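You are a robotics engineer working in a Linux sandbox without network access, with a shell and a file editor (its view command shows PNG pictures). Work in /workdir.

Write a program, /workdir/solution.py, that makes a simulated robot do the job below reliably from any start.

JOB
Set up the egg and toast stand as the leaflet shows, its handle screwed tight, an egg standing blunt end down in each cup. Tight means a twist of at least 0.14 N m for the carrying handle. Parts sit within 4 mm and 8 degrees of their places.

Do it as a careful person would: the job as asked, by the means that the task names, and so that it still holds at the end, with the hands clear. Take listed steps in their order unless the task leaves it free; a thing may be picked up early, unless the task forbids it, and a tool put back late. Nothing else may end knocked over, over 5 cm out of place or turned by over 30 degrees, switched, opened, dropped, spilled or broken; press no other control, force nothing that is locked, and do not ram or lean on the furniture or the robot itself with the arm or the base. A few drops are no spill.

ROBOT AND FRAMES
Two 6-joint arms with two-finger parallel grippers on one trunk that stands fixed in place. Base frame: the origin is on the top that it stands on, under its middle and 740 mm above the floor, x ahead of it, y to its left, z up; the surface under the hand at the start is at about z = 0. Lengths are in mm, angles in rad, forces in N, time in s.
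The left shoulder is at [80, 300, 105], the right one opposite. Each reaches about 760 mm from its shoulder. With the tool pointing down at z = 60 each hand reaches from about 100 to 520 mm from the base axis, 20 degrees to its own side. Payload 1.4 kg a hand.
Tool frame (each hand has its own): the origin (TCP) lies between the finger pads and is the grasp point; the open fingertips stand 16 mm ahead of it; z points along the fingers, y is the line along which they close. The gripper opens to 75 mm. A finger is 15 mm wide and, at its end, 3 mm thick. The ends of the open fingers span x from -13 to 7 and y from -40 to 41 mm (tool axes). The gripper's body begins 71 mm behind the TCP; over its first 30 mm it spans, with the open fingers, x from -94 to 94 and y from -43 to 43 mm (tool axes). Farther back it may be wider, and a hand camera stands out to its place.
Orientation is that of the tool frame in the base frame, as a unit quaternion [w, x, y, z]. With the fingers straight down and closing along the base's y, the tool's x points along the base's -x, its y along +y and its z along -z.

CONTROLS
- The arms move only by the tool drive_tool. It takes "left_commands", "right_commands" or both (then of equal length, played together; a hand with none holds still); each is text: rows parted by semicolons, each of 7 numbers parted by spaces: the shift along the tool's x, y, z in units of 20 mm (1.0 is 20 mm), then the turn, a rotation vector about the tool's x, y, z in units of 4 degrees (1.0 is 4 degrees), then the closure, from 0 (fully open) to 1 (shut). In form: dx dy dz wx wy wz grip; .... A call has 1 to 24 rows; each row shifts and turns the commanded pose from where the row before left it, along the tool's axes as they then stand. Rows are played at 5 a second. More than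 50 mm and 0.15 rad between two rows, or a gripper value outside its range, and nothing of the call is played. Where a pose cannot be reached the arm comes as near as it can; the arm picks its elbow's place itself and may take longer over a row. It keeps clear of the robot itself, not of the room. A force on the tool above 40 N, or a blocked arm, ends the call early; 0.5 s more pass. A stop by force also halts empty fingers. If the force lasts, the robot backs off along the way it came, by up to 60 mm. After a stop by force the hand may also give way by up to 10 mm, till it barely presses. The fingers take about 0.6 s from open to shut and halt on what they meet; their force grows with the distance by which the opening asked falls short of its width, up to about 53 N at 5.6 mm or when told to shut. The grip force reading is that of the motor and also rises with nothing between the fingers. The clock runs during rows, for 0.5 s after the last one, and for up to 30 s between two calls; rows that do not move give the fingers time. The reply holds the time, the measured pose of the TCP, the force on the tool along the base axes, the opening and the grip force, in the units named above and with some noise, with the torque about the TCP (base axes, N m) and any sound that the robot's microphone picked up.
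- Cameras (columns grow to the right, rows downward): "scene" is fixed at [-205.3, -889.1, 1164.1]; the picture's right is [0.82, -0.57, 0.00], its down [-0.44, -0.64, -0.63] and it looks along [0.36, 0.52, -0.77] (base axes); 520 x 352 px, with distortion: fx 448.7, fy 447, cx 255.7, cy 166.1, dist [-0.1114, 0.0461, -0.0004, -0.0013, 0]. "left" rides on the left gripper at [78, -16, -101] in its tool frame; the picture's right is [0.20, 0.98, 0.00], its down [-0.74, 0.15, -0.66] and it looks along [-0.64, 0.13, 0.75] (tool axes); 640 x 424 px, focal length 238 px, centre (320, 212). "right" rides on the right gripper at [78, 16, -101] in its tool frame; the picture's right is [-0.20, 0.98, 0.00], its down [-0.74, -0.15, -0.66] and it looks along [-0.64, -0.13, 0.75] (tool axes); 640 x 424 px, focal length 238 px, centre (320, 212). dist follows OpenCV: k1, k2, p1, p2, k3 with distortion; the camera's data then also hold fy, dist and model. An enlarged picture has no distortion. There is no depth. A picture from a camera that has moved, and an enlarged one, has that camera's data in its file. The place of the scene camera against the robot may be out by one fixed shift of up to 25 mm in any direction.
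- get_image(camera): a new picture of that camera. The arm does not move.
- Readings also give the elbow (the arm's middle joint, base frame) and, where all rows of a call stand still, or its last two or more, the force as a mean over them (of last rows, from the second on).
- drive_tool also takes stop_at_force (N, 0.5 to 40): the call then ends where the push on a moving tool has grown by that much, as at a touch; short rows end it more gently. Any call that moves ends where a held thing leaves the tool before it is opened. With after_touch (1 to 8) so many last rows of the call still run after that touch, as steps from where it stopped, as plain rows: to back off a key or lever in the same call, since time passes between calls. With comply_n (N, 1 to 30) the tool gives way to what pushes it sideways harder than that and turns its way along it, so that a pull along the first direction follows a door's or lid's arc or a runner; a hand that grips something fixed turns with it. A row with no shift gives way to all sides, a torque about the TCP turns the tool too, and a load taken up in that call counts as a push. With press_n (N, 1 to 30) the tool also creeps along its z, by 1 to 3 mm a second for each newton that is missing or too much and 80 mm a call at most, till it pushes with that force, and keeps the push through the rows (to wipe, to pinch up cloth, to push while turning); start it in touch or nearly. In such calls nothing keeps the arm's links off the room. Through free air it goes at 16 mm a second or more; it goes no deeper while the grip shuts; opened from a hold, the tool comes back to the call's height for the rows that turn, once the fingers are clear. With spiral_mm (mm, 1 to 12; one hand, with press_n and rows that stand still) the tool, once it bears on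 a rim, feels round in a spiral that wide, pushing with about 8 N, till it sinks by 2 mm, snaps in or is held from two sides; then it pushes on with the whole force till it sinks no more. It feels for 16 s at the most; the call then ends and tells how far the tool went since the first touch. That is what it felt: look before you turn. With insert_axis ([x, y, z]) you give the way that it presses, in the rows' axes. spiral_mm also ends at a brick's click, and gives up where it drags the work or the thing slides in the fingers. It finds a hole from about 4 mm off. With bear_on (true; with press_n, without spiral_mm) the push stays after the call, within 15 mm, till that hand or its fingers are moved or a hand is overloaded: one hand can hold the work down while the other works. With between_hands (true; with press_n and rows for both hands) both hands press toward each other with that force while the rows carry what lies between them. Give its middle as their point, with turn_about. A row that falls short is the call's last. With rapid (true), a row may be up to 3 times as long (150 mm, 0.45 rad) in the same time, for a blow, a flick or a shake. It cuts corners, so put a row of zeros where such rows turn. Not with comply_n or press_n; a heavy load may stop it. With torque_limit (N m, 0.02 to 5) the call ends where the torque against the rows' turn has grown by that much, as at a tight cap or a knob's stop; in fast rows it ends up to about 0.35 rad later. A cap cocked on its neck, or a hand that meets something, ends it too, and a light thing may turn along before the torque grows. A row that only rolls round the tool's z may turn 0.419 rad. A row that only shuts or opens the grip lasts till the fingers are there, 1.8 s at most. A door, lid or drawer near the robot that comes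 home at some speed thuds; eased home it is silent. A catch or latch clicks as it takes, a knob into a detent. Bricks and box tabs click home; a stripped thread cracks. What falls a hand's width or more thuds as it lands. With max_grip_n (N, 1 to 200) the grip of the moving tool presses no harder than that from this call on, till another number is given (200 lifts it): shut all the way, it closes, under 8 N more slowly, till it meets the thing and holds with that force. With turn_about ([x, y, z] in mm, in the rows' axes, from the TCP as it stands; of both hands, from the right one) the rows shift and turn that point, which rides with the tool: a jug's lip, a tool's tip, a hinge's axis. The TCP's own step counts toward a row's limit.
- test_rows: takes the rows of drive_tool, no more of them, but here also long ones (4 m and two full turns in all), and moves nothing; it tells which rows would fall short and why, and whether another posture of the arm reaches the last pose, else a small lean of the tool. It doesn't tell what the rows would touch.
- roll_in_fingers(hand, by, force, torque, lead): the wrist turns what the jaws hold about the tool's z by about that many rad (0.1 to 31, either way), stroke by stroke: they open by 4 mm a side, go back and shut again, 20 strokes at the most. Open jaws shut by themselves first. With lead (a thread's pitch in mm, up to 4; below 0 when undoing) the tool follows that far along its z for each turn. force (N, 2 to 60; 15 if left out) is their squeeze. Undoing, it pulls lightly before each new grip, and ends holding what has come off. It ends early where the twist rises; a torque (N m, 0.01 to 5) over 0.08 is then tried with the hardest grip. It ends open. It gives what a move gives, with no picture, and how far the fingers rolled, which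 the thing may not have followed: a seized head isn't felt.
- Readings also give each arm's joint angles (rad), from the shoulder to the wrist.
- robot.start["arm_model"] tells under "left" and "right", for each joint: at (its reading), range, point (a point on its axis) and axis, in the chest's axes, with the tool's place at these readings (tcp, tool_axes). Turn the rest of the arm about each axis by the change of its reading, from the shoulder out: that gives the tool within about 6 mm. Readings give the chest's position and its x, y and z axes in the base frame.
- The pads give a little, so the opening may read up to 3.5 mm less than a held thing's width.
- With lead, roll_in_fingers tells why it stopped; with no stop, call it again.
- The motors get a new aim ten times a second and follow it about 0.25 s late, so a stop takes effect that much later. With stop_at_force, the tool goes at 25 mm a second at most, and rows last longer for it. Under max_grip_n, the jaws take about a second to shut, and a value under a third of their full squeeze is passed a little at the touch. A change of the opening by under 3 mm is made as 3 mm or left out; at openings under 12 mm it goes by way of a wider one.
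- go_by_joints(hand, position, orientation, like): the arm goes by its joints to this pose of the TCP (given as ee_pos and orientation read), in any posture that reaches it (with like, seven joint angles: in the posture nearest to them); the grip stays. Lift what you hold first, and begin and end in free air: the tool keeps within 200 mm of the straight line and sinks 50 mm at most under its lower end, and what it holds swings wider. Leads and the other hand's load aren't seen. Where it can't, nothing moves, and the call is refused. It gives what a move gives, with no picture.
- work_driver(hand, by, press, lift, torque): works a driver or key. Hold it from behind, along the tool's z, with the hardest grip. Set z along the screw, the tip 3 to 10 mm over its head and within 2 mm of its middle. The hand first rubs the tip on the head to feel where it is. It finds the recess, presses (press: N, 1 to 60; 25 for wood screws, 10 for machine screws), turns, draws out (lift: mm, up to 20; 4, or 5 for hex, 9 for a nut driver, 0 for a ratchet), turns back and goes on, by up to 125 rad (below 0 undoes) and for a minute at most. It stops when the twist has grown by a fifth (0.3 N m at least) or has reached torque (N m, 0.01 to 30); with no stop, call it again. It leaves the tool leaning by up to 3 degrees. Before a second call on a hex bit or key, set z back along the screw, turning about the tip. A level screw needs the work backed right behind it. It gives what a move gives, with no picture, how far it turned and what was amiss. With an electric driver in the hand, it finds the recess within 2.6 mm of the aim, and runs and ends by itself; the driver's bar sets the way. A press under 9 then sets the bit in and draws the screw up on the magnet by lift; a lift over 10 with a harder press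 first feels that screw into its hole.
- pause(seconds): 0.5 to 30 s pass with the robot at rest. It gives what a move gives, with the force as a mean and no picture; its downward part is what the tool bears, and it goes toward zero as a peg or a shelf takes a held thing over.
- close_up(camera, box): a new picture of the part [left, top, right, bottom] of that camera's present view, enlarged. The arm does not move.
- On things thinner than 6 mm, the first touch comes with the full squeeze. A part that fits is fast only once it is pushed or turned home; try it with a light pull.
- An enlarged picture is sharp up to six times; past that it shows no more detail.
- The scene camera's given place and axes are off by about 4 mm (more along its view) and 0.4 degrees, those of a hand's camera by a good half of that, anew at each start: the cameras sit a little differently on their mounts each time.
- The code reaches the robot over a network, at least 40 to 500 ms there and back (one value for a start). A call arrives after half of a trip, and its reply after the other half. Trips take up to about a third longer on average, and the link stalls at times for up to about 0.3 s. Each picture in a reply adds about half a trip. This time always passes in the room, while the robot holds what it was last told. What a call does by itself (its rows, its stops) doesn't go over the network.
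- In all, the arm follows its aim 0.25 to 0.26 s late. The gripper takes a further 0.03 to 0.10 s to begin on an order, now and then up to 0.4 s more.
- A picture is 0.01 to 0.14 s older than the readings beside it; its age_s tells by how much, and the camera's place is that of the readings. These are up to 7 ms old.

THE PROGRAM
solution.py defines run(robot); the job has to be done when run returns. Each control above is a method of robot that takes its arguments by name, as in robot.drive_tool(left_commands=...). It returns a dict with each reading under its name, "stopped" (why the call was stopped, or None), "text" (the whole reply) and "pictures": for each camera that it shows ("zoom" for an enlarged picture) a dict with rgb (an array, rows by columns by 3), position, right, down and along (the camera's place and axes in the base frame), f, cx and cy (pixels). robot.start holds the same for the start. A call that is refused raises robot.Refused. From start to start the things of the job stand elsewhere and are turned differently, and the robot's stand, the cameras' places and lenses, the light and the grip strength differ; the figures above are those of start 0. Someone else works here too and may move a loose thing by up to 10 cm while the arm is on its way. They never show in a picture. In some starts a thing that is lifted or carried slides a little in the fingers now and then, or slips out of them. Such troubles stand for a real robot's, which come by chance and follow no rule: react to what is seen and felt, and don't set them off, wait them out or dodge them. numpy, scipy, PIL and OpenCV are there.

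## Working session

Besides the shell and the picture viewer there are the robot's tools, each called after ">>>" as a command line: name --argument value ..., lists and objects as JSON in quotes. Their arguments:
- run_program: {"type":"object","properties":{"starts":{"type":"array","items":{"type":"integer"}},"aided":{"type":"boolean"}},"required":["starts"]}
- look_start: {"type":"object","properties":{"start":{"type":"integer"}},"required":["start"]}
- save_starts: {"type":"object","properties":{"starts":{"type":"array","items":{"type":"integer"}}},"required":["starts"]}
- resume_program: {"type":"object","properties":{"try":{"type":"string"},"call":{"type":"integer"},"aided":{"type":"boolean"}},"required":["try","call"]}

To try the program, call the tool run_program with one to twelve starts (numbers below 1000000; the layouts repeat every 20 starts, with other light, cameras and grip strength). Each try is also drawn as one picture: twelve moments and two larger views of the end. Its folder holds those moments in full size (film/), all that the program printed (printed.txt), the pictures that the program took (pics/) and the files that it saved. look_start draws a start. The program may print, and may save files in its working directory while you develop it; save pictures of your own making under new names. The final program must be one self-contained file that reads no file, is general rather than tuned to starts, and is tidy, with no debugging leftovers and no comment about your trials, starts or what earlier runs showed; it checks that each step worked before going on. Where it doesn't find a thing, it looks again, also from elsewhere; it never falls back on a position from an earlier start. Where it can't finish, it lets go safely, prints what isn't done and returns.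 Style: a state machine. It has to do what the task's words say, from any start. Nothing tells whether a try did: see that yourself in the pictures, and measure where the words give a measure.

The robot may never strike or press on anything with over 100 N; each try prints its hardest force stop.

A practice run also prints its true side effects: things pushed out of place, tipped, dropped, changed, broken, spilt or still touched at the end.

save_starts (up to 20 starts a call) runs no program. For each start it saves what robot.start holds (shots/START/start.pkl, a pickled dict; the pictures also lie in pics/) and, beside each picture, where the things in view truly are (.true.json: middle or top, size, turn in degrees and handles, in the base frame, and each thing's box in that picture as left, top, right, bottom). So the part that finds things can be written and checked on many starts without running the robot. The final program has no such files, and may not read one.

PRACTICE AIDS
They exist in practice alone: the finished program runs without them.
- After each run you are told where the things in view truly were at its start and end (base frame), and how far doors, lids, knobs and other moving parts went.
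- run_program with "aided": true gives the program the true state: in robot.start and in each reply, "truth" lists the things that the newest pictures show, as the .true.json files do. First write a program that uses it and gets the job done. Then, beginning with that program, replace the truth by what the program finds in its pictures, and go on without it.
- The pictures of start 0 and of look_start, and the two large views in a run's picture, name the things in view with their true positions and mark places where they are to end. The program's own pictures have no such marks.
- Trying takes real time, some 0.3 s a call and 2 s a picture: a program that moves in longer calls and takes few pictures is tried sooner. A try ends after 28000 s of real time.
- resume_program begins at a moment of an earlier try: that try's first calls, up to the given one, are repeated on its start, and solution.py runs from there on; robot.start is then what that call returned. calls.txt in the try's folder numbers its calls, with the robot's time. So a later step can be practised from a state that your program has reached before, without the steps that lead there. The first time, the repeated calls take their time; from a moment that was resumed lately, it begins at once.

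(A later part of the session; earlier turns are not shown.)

```bash
cd /workdir && ls -la . src exp tools runs
```

```text
.:
total 76
drwxr-xr-x 11 agent agent  4096 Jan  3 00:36 .
drwxr-xr-x 22 root  root   4096 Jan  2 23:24 ..
drwxr-xr-x  2 agent agent  4096 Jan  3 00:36 __pycache__
drwxr-xr-x  2 agent agent  4096 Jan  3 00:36 exp
drwxr-xr-x  2 agent agent  4096 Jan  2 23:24 pics
drwxr-xr-x  9 agent agent  4096 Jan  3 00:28 runs
drwxr-xr-x 22 agent agent  4096 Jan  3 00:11 shots
-rw-r--r--  1 agent agent 26409 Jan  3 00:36 solution.py
drwxr-xr-x  2 agent agent  4096 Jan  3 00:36 src
drwxr-xr-x  3 agent agent  4096 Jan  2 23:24 start0
drwxr-xr-x  2 agent agent  4096 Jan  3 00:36 tools
drwxr-xr-x  2 agent agent  4096 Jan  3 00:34 v

exp:
total 384
drwxr-xr-x  2 agent agent   4096 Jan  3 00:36 .
drwxr-xr-x 11 agent agent   4096 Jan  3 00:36 ..
-rw-r--r--  1 agent agent 300698 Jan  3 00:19 cal3.pkl
-rw-r--r--  1 agent agent   1050 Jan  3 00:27 cal4.py
-rw-r--r--  1 agent agent   4931 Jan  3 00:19 core0.py
-rw-r--r--  1 agent agent   1136 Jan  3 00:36 dv.py
-rw-r--r--  1 agent agent   1083 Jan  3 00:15 e1.py
-rw-r--r--  1 agent agent   1186 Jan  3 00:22 e2.py
-rw-r--r--  1 agent agent   1527 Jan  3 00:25 e3.py
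-rw-r--r--  1 agent agent   1610 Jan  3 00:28 e4.py
-rw-r--r--  1 agent agent   9560 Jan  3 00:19 lib0.py
-rw-r--r--  1 agent agent  26409 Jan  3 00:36 sol.py
-rw-r--r--  1 agent agent   4629 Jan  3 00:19 vis0.py

runs:
total 36
drwxr-xr-x  9 agent agent 4096 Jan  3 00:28 .
drwxr-xr-x 11 agent agent 4096 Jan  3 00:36 ..
drwxr-xr-x  4 agent agent 4096 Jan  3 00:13 002_start4
drwxr-xr-x  4 agent agent 4096 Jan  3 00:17 003_start4
drwxr-xr-x  4 agent agent 4096 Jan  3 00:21 004_start4
drwxr-xr-x  4 agent agent 4096 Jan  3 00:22 005_start4
drwxr-xr-x  4 agent agent 4096 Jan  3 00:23 006_start4
drwxr-xr-x  4 agent agent 4096 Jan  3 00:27 007_start4
drwxr-xr-x  4 agent agent 4096 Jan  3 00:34 008_start4

src:
total 44
drwxr-xr-x  2 agent agent  4096 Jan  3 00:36 .
drwxr-xr-x 11 agent agent  4096 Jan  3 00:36 ..
-rw-r--r--  1 agent agent  5134 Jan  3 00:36 1_geometry.py
-rw-r--r--  1 agent agent  8260 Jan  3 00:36 2_shapes.py
-rw-r--r--  1 agent agent 13015 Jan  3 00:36 3_vision.py

tools:
total 20
drwxr-xr-x  2 agent agent 4096 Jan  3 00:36 .
drwxr-xr-x 11 agent agent 4096 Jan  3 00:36 ..
-rwxr-xr-x  1 agent agent  126 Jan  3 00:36 build.sh
-rw-r--r--  1 agent agent  295 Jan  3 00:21 dry.py
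-rw-r--r--  1 agent agent  804 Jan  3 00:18 mont.py
```

```bash
cd /workdir && cat src/1_geometry.py src/2_shapes.py
```

```text
"""Sets up the egg and toast stand in the leaflet's order: handle, hoops, salt pot, cups, eggs, spoons.

Lengths are in mm and angles in rad. Poses are 4x4 matrices in the robot's base frame.
"""
import math

import cv2
import numpy as np
from scipy import ndimage
from scipy.spatial import ConvexHull
from scipy.spatial.transform import Rotation

# ---------------------------------------------------------------- poses

DEG = math.pi / 180
X, Y, Z = np.eye(3)


def unit(v):
    return v / np.maximum(np.linalg.norm(v, axis=-1, keepdims=True), 1e-9)


def length(v):
    return np.linalg.norm(v, axis=-1)


def wrap(angle, period=2 * math.pi):
    return (angle + period / 2) % period - period / 2


def shift(p):
    p = np.asarray(p, float)
    T = np.tile(np.eye(4), p.shape[:-1] + (1, 1))
    T[..., :3, 3] = p
    return T


def turn(axis, angle=1.0):
    w = np.asarray(angle, float)[..., None] * axis
    T = np.tile(np.eye(4), w.shape[:-1] + (1, 1))
    T[..., :3, :3] = Rotation.from_rotvec(w.reshape(-1, 3)).as_matrix().reshape(w.shape[:-1] + (3, 3))
    return T


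def inverse(T):
    return np.linalg.inv(T)


def apply(T, points):
    """Moves one point or rows of points by one pose or by a stack of poses."""
    points = np.asarray(points, float)
    if points.ndim == 1:
        return T[..., :3, :3] @ points + T[..., :3, 3]
    return points @ np.swapaxes(T[..., :3, :3], -1, -2) + T[..., None, :3, 3]


def twist(x):
    """The pose of a shift x[:3] and a rotation vector x[3:]."""
    T = turn(x[..., 3:])
    T[..., :3, 3] = x[..., :3]
    return T


def untwist(T):
    return np.concatenate([T[..., :3, 3], Rotation.from_matrix(T[..., :3, :3]).as_rotvec()], -1)


def raised(T, height):
    return shift(np.asarray(height, float)[..., None] * Z) @ T


def turned_about(T, point, axis, angle=1.0):
    return shift(point) @ turn(axis, angle) @ shift(-np.asarray(point, float)) @ T


def standing(x, y, z, yaw=0.0):
    return shift([x, y, z]) @ turn(Z, yaw)


def yaw_of(T):
    return math.atan2(T[1, 0] - T[0, 1], T[0, 0] + T[1, 1])


def tilt_of(T):
    return math.acos(min(1.0, max(-1.0, T[2, 2])))


def bearing(v):
    return math.atan2(v[1], v[0])


def spread(shifts, turns, frame=None):
    """The covariance of a twist, from standard deviations along and about the axes of a frame."""
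    cov = np.diag(np.r_[np.broadcast_to(shifts, 3), np.broadcast_to(turns, 3)] ** 2.0)
    if frame is None:
        return cov
    R, p = frame[:3, :3], frame[:3, 3]
    A = np.block([[R, np.cross(p, R.T).T], [np.zeros((3, 3)), R]])
    return A @ cov @ A.T


# ---------------------------------------------------------------- arm kinematics
# Joints: yaw, shoulder, elbow, wrist pitch, wrist side swing, roll.

SIDE = {"left": 1.0, "right": -1.0}
OTHER = {"left": "right", "right": "left"}
ARM_FOOT = {hand: np.array([60.0, 300 * side, 105.0]) for hand, side in SIDE.items()}
JOINT_MIN = np.array([-2.58, -1.535, 0.42, -1.535, -1.535, -2.059])
JOINT_MAX = np.array([2.58, 2.059, 3.054, 1.535, 1.535, 2.059])
SHOULDER, UPPER_ARM, WRIST = 20.0, 264.0, 74.0
FOREARM = np.array([-60.0, 0, 245.0])
HAND = np.array([44.0, 0, 166.3])
POINT_DOWN = np.diag([-1.0, 1, -1, 1])


def arm_frames(hand, q):
    """The frames of shoulder, elbow, wrist pitch, wrist swing and tool."""
    shoulder = shift(ARM_FOOT[hand]) @ turn(Z, q[..., 0]) @ shift(SHOULDER * X) @ turn(Y, q[..., 1])
    elbow = shoulder @ shift(UPPER_ARM * Z) @ turn(Y, q[..., 2])
    pitch = elbow @ shift(FOREARM) @ turn(Y, q[..., 3])
    swing = pitch @ shift(WRIST * Z) @ turn(X, q[..., 4])
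    return shoulder, elbow, pitch, swing, swing @ turn(Z, q[..., 5]) @ shift(HAND)


def forward(hand, q):
    return arm_frames(hand, q)[-1]


def backward(hand, T):
    """The joint angles of one tool pose or many; NaN where the arm is too short."""
    w = apply(T, -HAND) - ARM_FOOT[hand]
    yaw = np.arctan2(w[..., 1], w[..., 0])
    R = turn(Z, -yaw) @ T
    swing = -np.arcsin(np.clip(R[..., 1, 2], -1, 1))
    slope = np.arctan2(R[..., 0, 2], R[..., 2, 2]) % (2 * math.pi)
    roll = np.arctan2(R[..., 1, 0], R[..., 1, 1])
    r = np.hypot(w[..., 0], w[..., 1]) - SHOULDER - WRIST * np.sin(slope)
    z = w[..., 2] - WRIST * np.cos(slope)
    fore = length(FOREARM)
    c = (r * r + z * z - UPPER_ARM ** 2 - fore ** 2) / (2 * UPPER_ARM * fore)
    bend = np.arccos(np.where(abs(c) <= 1, c, np.nan))
    shoulder = np.arctan2(r, z) - np.arctan2(fore * np.sin(bend), UPPER_ARM + fore * c)
    elbow = bend - math.atan2(FOREARM[0], FOREARM[2])
    return np.stack([yaw, shoulder, elbow, slope - shoulder - elbow, swing, roll], -1)


def joint_room(q):
    """How far the nearest joint is from its end; negative where the pose is out of reach."""
    return np.nan_to_num(np.minimum(q - JOINT_MIN, JOINT_MAX - q).min(-1), nan=-1.0)


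def pointing(azimuth, tilt, roll=0.0):
    """The tool pointing down, tilted toward an azimuth; without roll its camera is on the low side."""
    return turn(Z, azimuth) @ turn(Y, -np.asarray(tilt, float)) @ POINT_DOWN @ turn(Z, roll)


def grid(*axes):
    return [a.ravel() for a in np.meshgrid(*axes, indexing="ij")]


# ---------------------------------------------------------------- shapes
# A part's frame has its origin under its middle and z along its axis; hoops and spoon bowls lie in x-z.


def ring(radius, z, count=48, centre=(0, 0)):
    a = np.arange(count) * 2 * math.pi / count
    return np.stack([centre[0] + radius * np.cos(a), centre[1] + radius * np.sin(a), np.full(count, float(z))], 1)


def lathe(*profile, count=48):
    return np.vstack([ring(radius, z, count) for z, radius in profile])


def balls(points, radius):
    points = np.asarray(points, float).reshape(-1, 3)
    return np.column_stack([points, np.broadcast_to(radius, len(points))])


def box(xs, ys, zs):
    return np.stack(grid(xs, ys, zs), 1).astype(float)


def polygon(points):
    """The indices of the convex outline of flat points, counterclockwise."""
    return cv2.convexHull(points.astype(np.float32), returnPoints=False)[:, 0]


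class Shape:
    """Something to look for: convex pieces and sharp lines, with balls that stand for it in collision tests."""

    def __init__(self, pieces=(), lines=None, bulk=None, contrast=None, spacing=2.5):
        self.pieces, self.bulk, self.contrast, self.spacing = list(pieces), bulk, contrast, spacing
        self.lines = lines if lines is not None else (np.zeros((0, 3)), np.zeros((0, 3)))
        points = np.vstack(self.pieces + [self.lines[0]])
        self.corners = box(*np.stack([points.min(0), points.max(0)], 1))
        self.middle = self.corners.mean(0)

    def edges(self, eye):
        """Points on the edges that an eye in the shape's frame sees, and the edges' directions there."""
        along = unit(self.middle - eye)
        across = unit(np.cross(along, X if abs(along[0]) < 0.8 else Y))
        axes = np.stack([across, np.cross(along, across), along], 1)

        def flat(points):
            seen = (points - eye) @ axes
            return 1000 * seen[:, :2] / seen[:, 2:]

        outlines = [piece[polygon(flat(piece))] for piece in self.pieces]
        outlines.sort(key=lambda outline: length(outline.mean(0) - eye))
        points, directions = [self.lines[0]], [self.lines[1]]
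        for i, outline in enumerate(outlines):
            loop = np.vstack([outline, outline[:1]])
            run = np.r_[0, np.cumsum(length(np.diff(flat(loop), axis=0)))] * length(self.middle - eye) / 1000
            at = np.arange(0.5, run[-1] - 0.5, self.spacing)
            before, here, after = (np.stack([np.interp(at + d, run, c) for c in loop.T], 1) for d in (-0.5, 0, 0.5))
            seen = np.ones(len(at), bool)
            for nearer in outlines[:i]:
                corners = flat(nearer)
                sides, to = np.roll(corners, -1, 0) - corners, flat(here)[:, None] - corners
                seen &= (sides[:, 0] * to[..., 1] - sides[:, 1] * to[..., 0] < -length(sides)).any(1)
            points.append(here[seen])
            directions.append(unit(after - before)[seen])
        return np.vstack(points), np.vstack(directions)


class Wire(Shape):
    """A round wire along a path, with flat ends."""

    def __init__(self, path, radius):
        self.path, self.radius = path, radius
        self.run = unit(np.gradient(path, axis=0))
        puff = radius * np.vstack([np.eye(3), -np.eye(3)])
        pieces = [(path[i:i + 7, None] + puff).reshape(-1, 3) for i in range(0, len(path) - 1, 6)]
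        super().__init__(pieces, bulk=balls(path[1:-1], radius))

    def edges(self, eye):
        path, run = self.path[1:-1], self.run[1:-1]
        side = self.radius * unit(np.cross(run, path - eye))
        points, directions = [path + side, path - side], [run, run]
        for end in self.path[[0, -1]]:
            facing = unit((eye - end) * [1, 1, 0]) * np.sign(eye[2] - end[2])
            outward = apply(turn(Z, np.linspace(-0.7, 0.7, 7)), facing)
            points.append(end + 0.72 * self.radius * outward)
            directions.append(np.cross(Z, outward))
        return np.vstack(points), np.vstack(directions)


def circles(*specs):
    """Lines along level circles, each given as x, y, z, radius."""
    counts = [int(12 + 1.3 * spec[3]) for spec in specs]
    points = [ring(radius, z, n, (x, y)) for (x, y, z, radius), n in zip(specs, counts)]
    return np.vstack(points), np.vstack([np.cross(Z, ring(1, 0, n)) for n in counts])


def rectangle(x0, x1, y0, y1, z, corner, spacing):
    """Lines along the straight parts of a level rectangle with round corners, counterclockwise."""
    corners = np.array([[x0, y0, z], [x1, y0, z], [x1, y1, z], [x0, y1, z]], float)
    points, directions = [], []
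    for a, b in zip(corners, np.roll(corners, -1, 0)):
        at = np.arange(corner, length(b - a) - corner, spacing)
        points.append(a + at[:, None] * unit(b - a))
        directions.append(np.tile(unit(b - a), (len(at), 1)))
    return np.vstack(points), np.vstack(directions)


def hoop_path():
    leg = np.array([[30.0, 0, z] for z in np.linspace(0, 52.5, 19)[:-1]])
    a = np.linspace(0, math.pi, 33)
    arch = np.stack([30 * np.cos(a), 0 * a, 52.5 + 30 * np.sin(a)], 1)
    return np.vstack([leg, arch, leg[::-1] * [-1, 1, 1]])


def egg_profile():
    a = np.linspace(0, math.pi / 2, 12)
    return [*zip(23 - 23.5 * np.cos(a[2:]), 21 * np.sin(a[2:])), *zip(23 + 31.5 * np.sin(a), 21 * np.cos(a))]


def spoon_bowl():
    a = np.linspace(0, math.pi, 21)
    return lathe(*zip(87 - 18 * np.cos(a), 12 * np.sin(a)), count=32) * [1, 0.2, 1]


# The base's frame lies in the middle of its top, the rack's under the middle of its row of hoops.
BASE_TOP, TRAY_FLOOR, STUD_HEIGHT = 24.0, 4.0, 10.0
BASE_HALF = np.array([123.0, 76.0])
QUARTERS = [(1, 1), (1, -1), (-1, 1), (-1, -1)]
CUP_HOLES = [(93 * a, 40 * b) for a, b in QUARTERS]
SPOON_HOLES = [(38 * a, 59 * b) for a, b in QUARTERS]
HOOP_PLACES = [(25, 0), (-25, 0), (48, 0), (-48, 0)]
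SALT_HOLE = (0, -54)
RACK_HOOPS = [(0, y) for y in (-67.5, -22.5, 22.5, 67.5)]
RACK_SPOONS = [(-173, y) for y in (-117.5, -57.5, 2.5, 62.5)]
RACK_SIDES = (-235.0, 70.0, -164.0, 118.0)

BASE = Shape(lines=circles(*[(x, y, 0, 15.5) for x, y in CUP_HOLES], *[(x, y, 0, 5) for x, y in SPOON_HOLES],
                           *[(x, y, 0, 3) for x, _ in HOOP_PLACES for y in (30, -30)], (*SALT_HOLE, 0, 14.5)),
             contrast=(0.9, 0.4, 0.0))
RACK = Shape(lines=rectangle(*RACK_SIDES, 11, 20, 5), contrast=(0.4, 0.9, 0.0))
HOOP = Wire(hoop_path(), 2.5)
HANDLE = Shape([lathe((0, 11), (12, 11)), lathe((12, 5), (80, 5)), lathe((80, 9), (85, 14), (107, 14), (115, 8.5))],
               bulk=np.vstack([balls(lathe((2, 9), (10, 9), (87, 12), (96, 12), (106, 12), (113, 7), count=14), 2),
                               balls(lathe(*[(z, 0) for z in range(16, 84, 6)], count=1), 5.5)]))
SALT = Shape([lathe((0, 13.5), (0.5, 14), (52, 14), (58, 7.5))],
             bulk=balls(lathe((2, 12), (18, 12), (34, 12), (50, 12), (56, 6), count=12), 2))
CUP = Shape([lathe((0, 14.5), (0.5, 15), (19, 15)), lathe((19, 15), (28, 22.5), (42, 22.5))],
            bulk=np.vstack([balls(lathe((2, 13), count=12), 2), balls(lathe((30, 20.5), (40, 20.5), count=20), 2)]))
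EGG = Shape([lathe(*egg_profile())], bulk=balls([[0, 0, 21.5], [0, 0, 29], [0, 0, 38]], [21.3, 20.5, 16.7]))
SPOON = Shape([lathe((0, 4), (0.5, 4.5), (60, 4.5), count=24), spoon_bowl()], spacing=1.8,
              bulk=np.vstack([balls(lathe(*[(z, 0) for z in range(4, 70, 6)], count=1), 4.5),
                              balls(ring(1, 0, 16)[:, [0, 2, 1]] * [10, 0, 16] + 87 * Z, 2.2)]))

# The gripper in the tool's frame; a finger's y counts outward from its pad.
FINGER = [np.array([[x, y, z] for z, back, thick in part for x in (8, back) for y in (0, thick)], float)
          for part in ([(16, -4, 3.5), (0, -18, 7), (-20, -37, 11.5)],
                       [(-20, -37, 11.5), (-40, -63, 18)],
                       [(-40, -63, 18), (-54, -96, 24), (-80, -96, 24)])]
PALM = [box((-96, 8), (-44, 44), (-64, -112)), lathe((-90, 31), (-200, 31), count=8) - 44 * X]
CAMERA_BODY = [apply(shift([87, 0, -113]) @ turn(Y, -0.7), box((-13, 13), (-14, 14), (-13, 13))),
               box((-15, 80), (-18, 18), (-112, -131))]
FULL_GAP = 75.0


def gripper_pieces(gap):
    return [(piece + Y * gap / 2) * [1, side, 1] for piece in FINGER for side in (1, -1)] + PALM[:1]
```

```bash
cd /workdir && cat src/3_vision.py exp/dv.py tools/build.sh tools/mont.py
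```

```text
# ---------------------------------------------------------------- vision

SLANTS = 12
RANDOM = np.random.default_rng(0)


def tones(rgb):
    """Brightness, red against green and green against blue, on a scale that changes little with the light."""
    r, g, b = np.moveaxis(np.log(rgb.astype(np.float32) + 40), -1, 0)
    return np.stack([(r + g + b) / 3, 1.5 * (r - g), 1.2 * (g - b)], -1)


def edge_maps(image):
    """For each slant of an edge, how clearly (0 to 1) each pixel of a picture in tones shows one."""
    smooth = cv2.GaussianBlur(image, (0, 0), 1.0)
    gx, gy = cv2.Sobel(smooth, -1, 1, 0, scale=0.125), cv2.Sobel(smooth, -1, 0, 1, scale=0.125)
    xx, xy, yy = ((a * b).sum(-1) for a, b in ((gx, gx), (gx, gy), (gy, gy)))
    power = xx + yy + 1e-9
    clear = power / (power + 0.018 ** 2)
    cos, sin = (xx - yy) / power, 2 * xy / power
    slants = np.arange(SLANTS) * 2 * math.pi / SLANTS
    return np.stack([clear * np.maximum(cos * math.cos(a) + sin * math.sin(a), 0) ** 3 for a in slants])


def slant_of(normals):
    return np.round(np.arctan2(normals[:, 1], normals[:, 0]) * SLANTS / math.pi).astype(int) % SLANTS


def widened(maps, radius):
    kernel = np.ones((2 * radius + 1,) * 2, np.uint8)
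    return np.stack([cv2.blur(cv2.dilate(m, kernel), (radius | 1,) * 2) for m in maps])


def sample(image, uv):
    return cv2.remap(image, uv[..., 0].astype(np.float32), uv[..., 1].astype(np.float32), cv2.INTER_LINEAR,
                     borderMode=cv2.BORDER_REPLICATE)


def camera_pose(picture):
    T = shift(picture["position"])
    u, _, v = np.linalg.svd(np.array([picture["right"], picture["down"], picture["along"]], float).T)
    T[:3, :3] = u @ v
    return T


class View:
    """A picture with its lens, the pose of its camera and a record of what hides what in it."""

    def __init__(self, camera, picture):
        self.camera, self.rgb = camera, np.asarray(picture["rgb"])
        self.tones = tones(self.rgb)
        self.size = np.array(self.rgb.shape[1::-1])
        self.focal = np.array([picture["f"], picture.get("fy", picture["f"])], float)
        self.centre = np.array([picture["cx"], picture["cy"]]) - 0.5
        self.distortion = picture.get("dist")
        self.reported = self.pose = camera_pose(picture)
        self.screen = np.full(self.rgb.shape[:2], np.inf, np.float32)
        self.maps = {}

    def pixels(self, seen):
        """The pixels of points in the camera's own frame."""
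        xy = np.clip(seen[..., :2] / np.maximum(seen[..., 2:], 1.0), -8, 8)
        if self.distortion is not None:
            k1, k2, p1, p2, k3 = self.distortion
            x, y = xy[..., 0], xy[..., 1]
            r = np.minimum(x * x + y * y, 1.2)
            gain = 1 + r * (k1 + r * (k2 + r * k3))
            xy = np.stack([x * gain + 2 * p1 * x * y + p2 * (r + 2 * x * x),
                           y * gain + 2 * p2 * x * y + p1 * (r + 2 * y * y)], -1)
        return xy * self.focal + self.centre

    def project(self, points):
        return self.pixels(apply(inverse(self.pose), points))

    def hide(self, pieces, gripper=()):
        """Notes the convex pieces that hide what lies behind them; those of the gripper hide all they cover."""
        self.screen[:] = np.inf
        to_camera = inverse(self.pose)
        layers = [(length(p.mean(0) - self.pose[:3, 3]), p) for p in pieces] + [(0.0, p) for p in gripper]
        for depth, piece in sorted(layers, key=lambda layer: -layer[0]):
            seen = apply(to_camera, piece)
            seen = seen[seen[:, 2] > 8]
            if len(seen) > 2:
                outline = cv2.convexHull(np.round(self.pixels(seen)).astype(np.int32))
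                fringe = 3 + int(self.focal[0] * (1.5 / depth if depth else 0.025))
                cv2.fillConvexPoly(self.screen, outline, depth)
                cv2.polylines(self.screen, [outline], True, depth, min(fringe, 60))

    def shows(self, points):
        seen = apply(inverse(self.pose), points)
        uv = np.round(self.pixels(seen)).astype(int)
        inside = (uv >= 4).all(-1) & (uv < self.size - 4).all(-1) & (seen[..., 2] > 20)
        uv = np.clip(uv, 0, self.size - 1)
        return inside & (length(seen) < self.screen[uv[..., 1], uv[..., 0]])

    def edge_maps(self, radius):
        if radius not in self.maps:
            self.maps[radius] = widened(self.edge_maps(0), radius) if radius else edge_maps(self.tones)
        return self.maps[radius]

    def colour(self, points):
        """The median tones at those of the points that the picture shows, or None."""
        points = points[self.shows(points)]
        return np.median(sample(self.tones, self.project(points)[None])[0], 0) if len(points) else None


class Outline:
    """The visible edges of a shape at a pose in a view, and how they move with a twist of that pose."""

    def __init__(self, shape, pose, view):
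        M = inverse(view.pose) @ pose
        points, directions = shape.edges(inverse(M)[:3, 3])
        shown = view.shows(apply(pose, points))
        self.shape, self.view, self.share = shape, view, shown.mean()
        self.points = points = points[shown]
        self.uv = view.pixels(apply(M, points))
        run = unit(view.pixels(apply(M, points + 0.05 * directions[shown])) - self.uv)
        self.normals = np.stack([-run[:, 1], run[:, 0]], 1)
        steps = np.repeat([0.01, 1e-4], 3)
        moved = view.pixels(apply(M @ twist(np.diag(steps)), points))
        self.flow = np.moveaxis((moved - self.uv) / steps[:, None, None], 0, -1)
        self.slope = np.einsum("nij,ni->nj", self.flow, self.normals)

    def scores(self, twists, radius):
        """How well the picture's edges, widened by a radius, agree with the outline after each twist."""
        every = slice(None, None, 1 + len(self.uv) // 120)
        flow, slants = self.flow[every].astype(np.float32), slant_of(self.normals[every])
        u, v = (np.clip(twists.astype(np.float32) @ flow[:, k].T + (self.uv[every, k] + 0.5).astype(np.float32),
                        0, self.view.size[k] - 1).astype(np.int32) for k in (0, 1))
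        return self.view.edge_maps(radius)[slants, v, u].mean(1)

    def crossings(self, reach):
        """For each point the offsets along its normal at which the picture has edges, and how clear these are."""
        steps = np.arange(-reach - 2, reach + 2.1, 0.5)
        line = self.uv[:, None] + steps[:, None] * self.normals[:, None]
        side = (self.normals[:, ::-1] * [1, -1])[:, None]
        left, middle, right = (sample(self.view.tones, line + k * side) for k in (-1, 0, 1))
        change = 2 * ndimage.gaussian_filter1d((left + middle + right) / 3, 1.4, axis=1, order=1, mode="nearest")
        aslant = length(ndimage.gaussian_filter1d(right - left, 2.0, axis=1, mode="nearest")) / 2
        strength = length(change) if self.shape.contrast is None else np.maximum(change @ self.shape.contrast, 0)
        a, b, c = strength[:, 2:-4], strength[:, 3:-3], strength[:, 4:-2]
        peak = (b > a) & (b >= c) & (b > 1.5 * aslant[:, 3:-3])
        offsets = steps[3:-3] + 0.25 * np.clip((a - c) / np.minimum(a - 2 * b + c, -1e-9), -1, 1)
        relative = b / np.maximum(b.max(1, keepdims=True), 1e-6)
        return offsets, peak * relative * b * b / (b * b + 0.015 ** 2)


class Fit:
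    """A pose found in pictures: its twist from the guess, its covariance, and the share of edges that bear it out."""

    def __init__(self, guess, x, cov, supports, counts):
        self.pose, self.x, self.cov = guess @ twist(x), x, cov
        self.supports, self.counts = np.array(supports), np.array(counts)
        self.count = int(self.counts.sum())
        self.support = float(self.supports @ self.counts / max(self.count, 1))


def search(shape, views, guess, cov, tries=6000):
    """The twist of a guess, within its covariance, at which the shape's outline roughly meets the pictures' edges."""
    outlines = [o for o in (Outline(shape, guess, view) for view in views) if len(o.uv) >= 12]
    if not outlines:
        return np.zeros(6)
    root = np.linalg.cholesky(cov)
    blurs = [math.sqrt(((o.slope @ root) ** 2).sum(1).mean()) for o in outlines]
    stiffness = sum((o.slope @ root).T @ (o.slope @ root) / len(o.uv) for o in outlines) / len(outlines)
    weights = np.array([o.share for o in outlines]) / sum(o.share for o in outlines)
    draws = RANDOM.normal(size=(tries, 6)) * RANDOM.uniform(0.3, 1.5, (tries, 1))
    draws[0] = 0
    for level in (1.0, 0.6, 0.35, 0.2, 0.1):
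        radii = [int(np.clip(round(level * min(blur / 3, 8)), 1, 8)) for blur in blurs]
        score = sum(w * o.scores(draws @ root.T, r) for w, o, r in zip(weights, outlines, radii))
        best = draws[np.argsort(0.004 * (draws ** 2).sum(1) - score)[:60]]
        step = np.linalg.cholesky(np.linalg.inv(4 * np.eye(6) + stiffness / (0.5 * max(radii)) ** 2))
        draws = np.vstack([best, np.repeat(best, 30, 0) + RANDOM.normal(size=(1800, 6)) @ step.T])
    return root @ best[0]


def refine(shape, views, guess, cov, x=None):
    """Fits a shape to the edges in the views, starting from a twist x of a guess with the given covariance."""
    x = search(shape, views, guess, cov) if x is None else x
    prior = information = np.linalg.inv(cov)
    supports, counts = [0.0] * len(views), [0] * len(views)
    for slack in (3.0, 1.8, 1.1, 0.7):
        outlines = [Outline(shape, guess @ twist(x), view) for view in views]
        found = [(i, o, *o.crossings(math.ceil(2 * slack))) for i, o in enumerate(outlines) if len(o.uv) >= 8]
        step = np.zeros(6)
        for _ in range(4):
            information, pull = prior.copy(), -prior @ x
            for i, outline, offsets, clarity in found:
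                misses = offsets - (outline.slope @ step)[:, None]
                weights = clarity / (1 + (misses / slack) ** 2) ** 2
                pick = np.arange(len(misses)), weights.argmax(1)
                weight = weights[pick] * min(1.0, 80 / len(misses)) / (0.8 * slack) ** 2
                information += outline.slope.T @ (weight[:, None] * outline.slope)
                pull += outline.slope.T @ (weight * offsets[pick])
                supports[i] = ((abs(misses[pick]) < 1.2) & (clarity[pick] > 0.25)).mean()
                counts[i] = len(misses)
            step = np.linalg.solve(information, pull)
        x = x + step
    return Fit(guess, x, np.linalg.inv(information), supports, counts)


def scan(shape, view, attitudes, area, cell=1.5, tile=150.0, keep=6):
    """Slides a shape, in each of the attitudes, over an area (x0, x1, y0, y1) and gives the likeliest poses."""
    eye = view.pose[:3, 3]
    level = float(np.mean([apply(T, shape.middle)[2] for T in attitudes]))
    rim = int((length(shape.corners - shape.middle).max() + 60) / cell)
    xs, ys = (np.arange(low - rim * cell, high + rim * cell, cell) for low, high in (area[:2], area[2:]))
    ground = np.stack([*np.meshgrid(xs, ys), np.full((len(ys), len(xs)), level)], -1)
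    shown = view.shows(ground)
    shrink = view.focal[0] * cell / length(ground[len(ys) // 2, len(xs) // 2] - eye)
    image = cv2.GaussianBlur(view.tones, (0, 0), max(0.3, 0.4 * shrink))
    maps = np.where(shown, widened(edge_maps(sample(image, view.project(ground))), 1), np.float32(0.25))
    span, found = int(tile / cell), []
    for j, i in zip(*grid(np.arange(rim, len(ys) - rim, span), np.arange(rim, len(xs) - rim, span))):
        rows, columns = min(span, len(ys) - rim - j), min(span, len(xs) - rim - i)
        if not shown[j:j + rows, i:i + columns].any():
            continue
        middle = ground[j + rows // 2, i + columns // 2]
        for attitude in attitudes:
            pose = shift((middle - apply(attitude, shape.middle)) * [1, 1, 0]) @ attitude
            points, directions = shape.edges(apply(inverse(pose), eye))
            every = slice(None, None, 1 + len(points) // 150)
            rays = [apply(pose, p[every]) - eye for p in (points, points + 0.1 * directions)]
            here, ahead = ((eye + r * (level - eye[2]) / np.minimum(r[:, 2:], -1) - middle)[:, :2] for r in rays)
            cells = np.clip(np.round(here / cell).astype(int), -rim, rim)
            score = np.zeros((rows, columns), np.float32)
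            for (u, v), slant in zip(cells + [i, j], slant_of((ahead - here)[:, ::-1] * [-1, 1])):
                score += maps[slant, v:v + rows, u:u + columns]
            for _ in range(3):
                v, u = np.unravel_index(score.argmax(), score.shape)
                found.append((score[v, u] / len(cells), shift(ground[j + v, i + u] - middle) @ pose))
                cv2.circle(score, (int(u), int(v)), int(20 / cell), 0, -1)
    chosen = []
    for score, pose in sorted(found, key=lambda item: -item[0]):
        if all(length(apply(pose, shape.middle) - apply(T, shape.middle)) > 15
               or np.trace(T[:3, :3].T @ pose[:3, :3]) < 2 for _, T in chosen):
            chosen.append((score, pose))
            if len(chosen) == keep:
                break
    return chosen


import sys,glob,json,pickle,time
sys.path[:0]=['/workdir/exp','/workdir/tools']
from sol import *
from mont import mont
np.set_printoptions(precision=2,suppress=True,linewidth=170)
def rundir(run): return glob.glob(f'/workdir/runs/{run:03d}_*')[0]
def picfiles(run): return sorted([f for f in glob.glob(rundir(run)+'/pics/*.png') if '/000_' not in f],key=lambda f:int(f.split('/')[-1].split('_')[0]))
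def vfile(f,cam='x'):
    p=json.load(open(f[:-4]+'.json')); p['rgb']=cv2.imread(f)[...,::-1].copy(); v=View(cam,p); v.file=f; return v
def draw(view,items,scale=2,crop=True,pad=25):
    im=cv2.resize(view.rgb[...,::-1],None,fx=scale,fy=scale,interpolation=cv2.INTER_CUBIC); U=[]
    for (shape,T),col in zip(items,[(0,255,0),(0,0,255),(255,0,255),(255,255,0)]+[(0,255,255)]*99):
        o=Outline(shape,T,view); U.append(o.uv)
        for u in o.uv: cv2.circle(im,tuple(np.round(((u+0.5)*scale-0.5)*16).astype(int)),20,col,-1,cv2.LINE_AA,4)
    U=np.vstack(U) if U else []
    if crop and len(U):
        a=np.maximum((U.min(0)-pad)*scale,0).astype(int); b=((U.max(0)+pad)*scale).astype(int); im=im[a[1]:b[1],a[0]:b[0]]
    return im
#!/bin/bash
cd /workdir; cat src/[0-9]*.py > exp/sol.py; cat exp/sol.py "$@" > solution.py; python3 -m py_compile solution.py
import sys,cv2,numpy as np,os
def mont(ims,out,cols=3,w=620,labels=None):
    h=int(w*424/640); rows=(len(ims)+cols-1)//cols
    C=np.zeros((rows*h,cols*w,3),np.uint8)
    for k,i in enumerate(ims):
        if i.ndim==2: i=cv2.cvtColor(i,cv2.COLOR_GRAY2BGR)
        s=min(h/i.shape[0],w/i.shape[1]); i=cv2.resize(i,(int(i.shape[1]*s),int(i.shape[0]*s)),interpolation=cv2.INTER_AREA if s<1 else cv2.INTER_CUBIC)
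        if labels: cv2.putText(i,labels[k],(4,16),0,0.55,(0,0,0),3); cv2.putText(i,labels[k],(4,16),0,0.55,(0,255,255),1)
        C[k//cols*h:k//cols*h+i.shape[0],k%cols*w:k%cols*w+i.shape[1]]=i
    cv2.imwrite(out,C)
if __name__=='__main__':
    fs=sys.argv[3:]
    mont([cv2.imread(f) for f in fs],'/workdir/v/a.png',int(sys.argv[1]),int(sys.argv[2]),[os.path.basename(f)[:-4] for f in fs])
```

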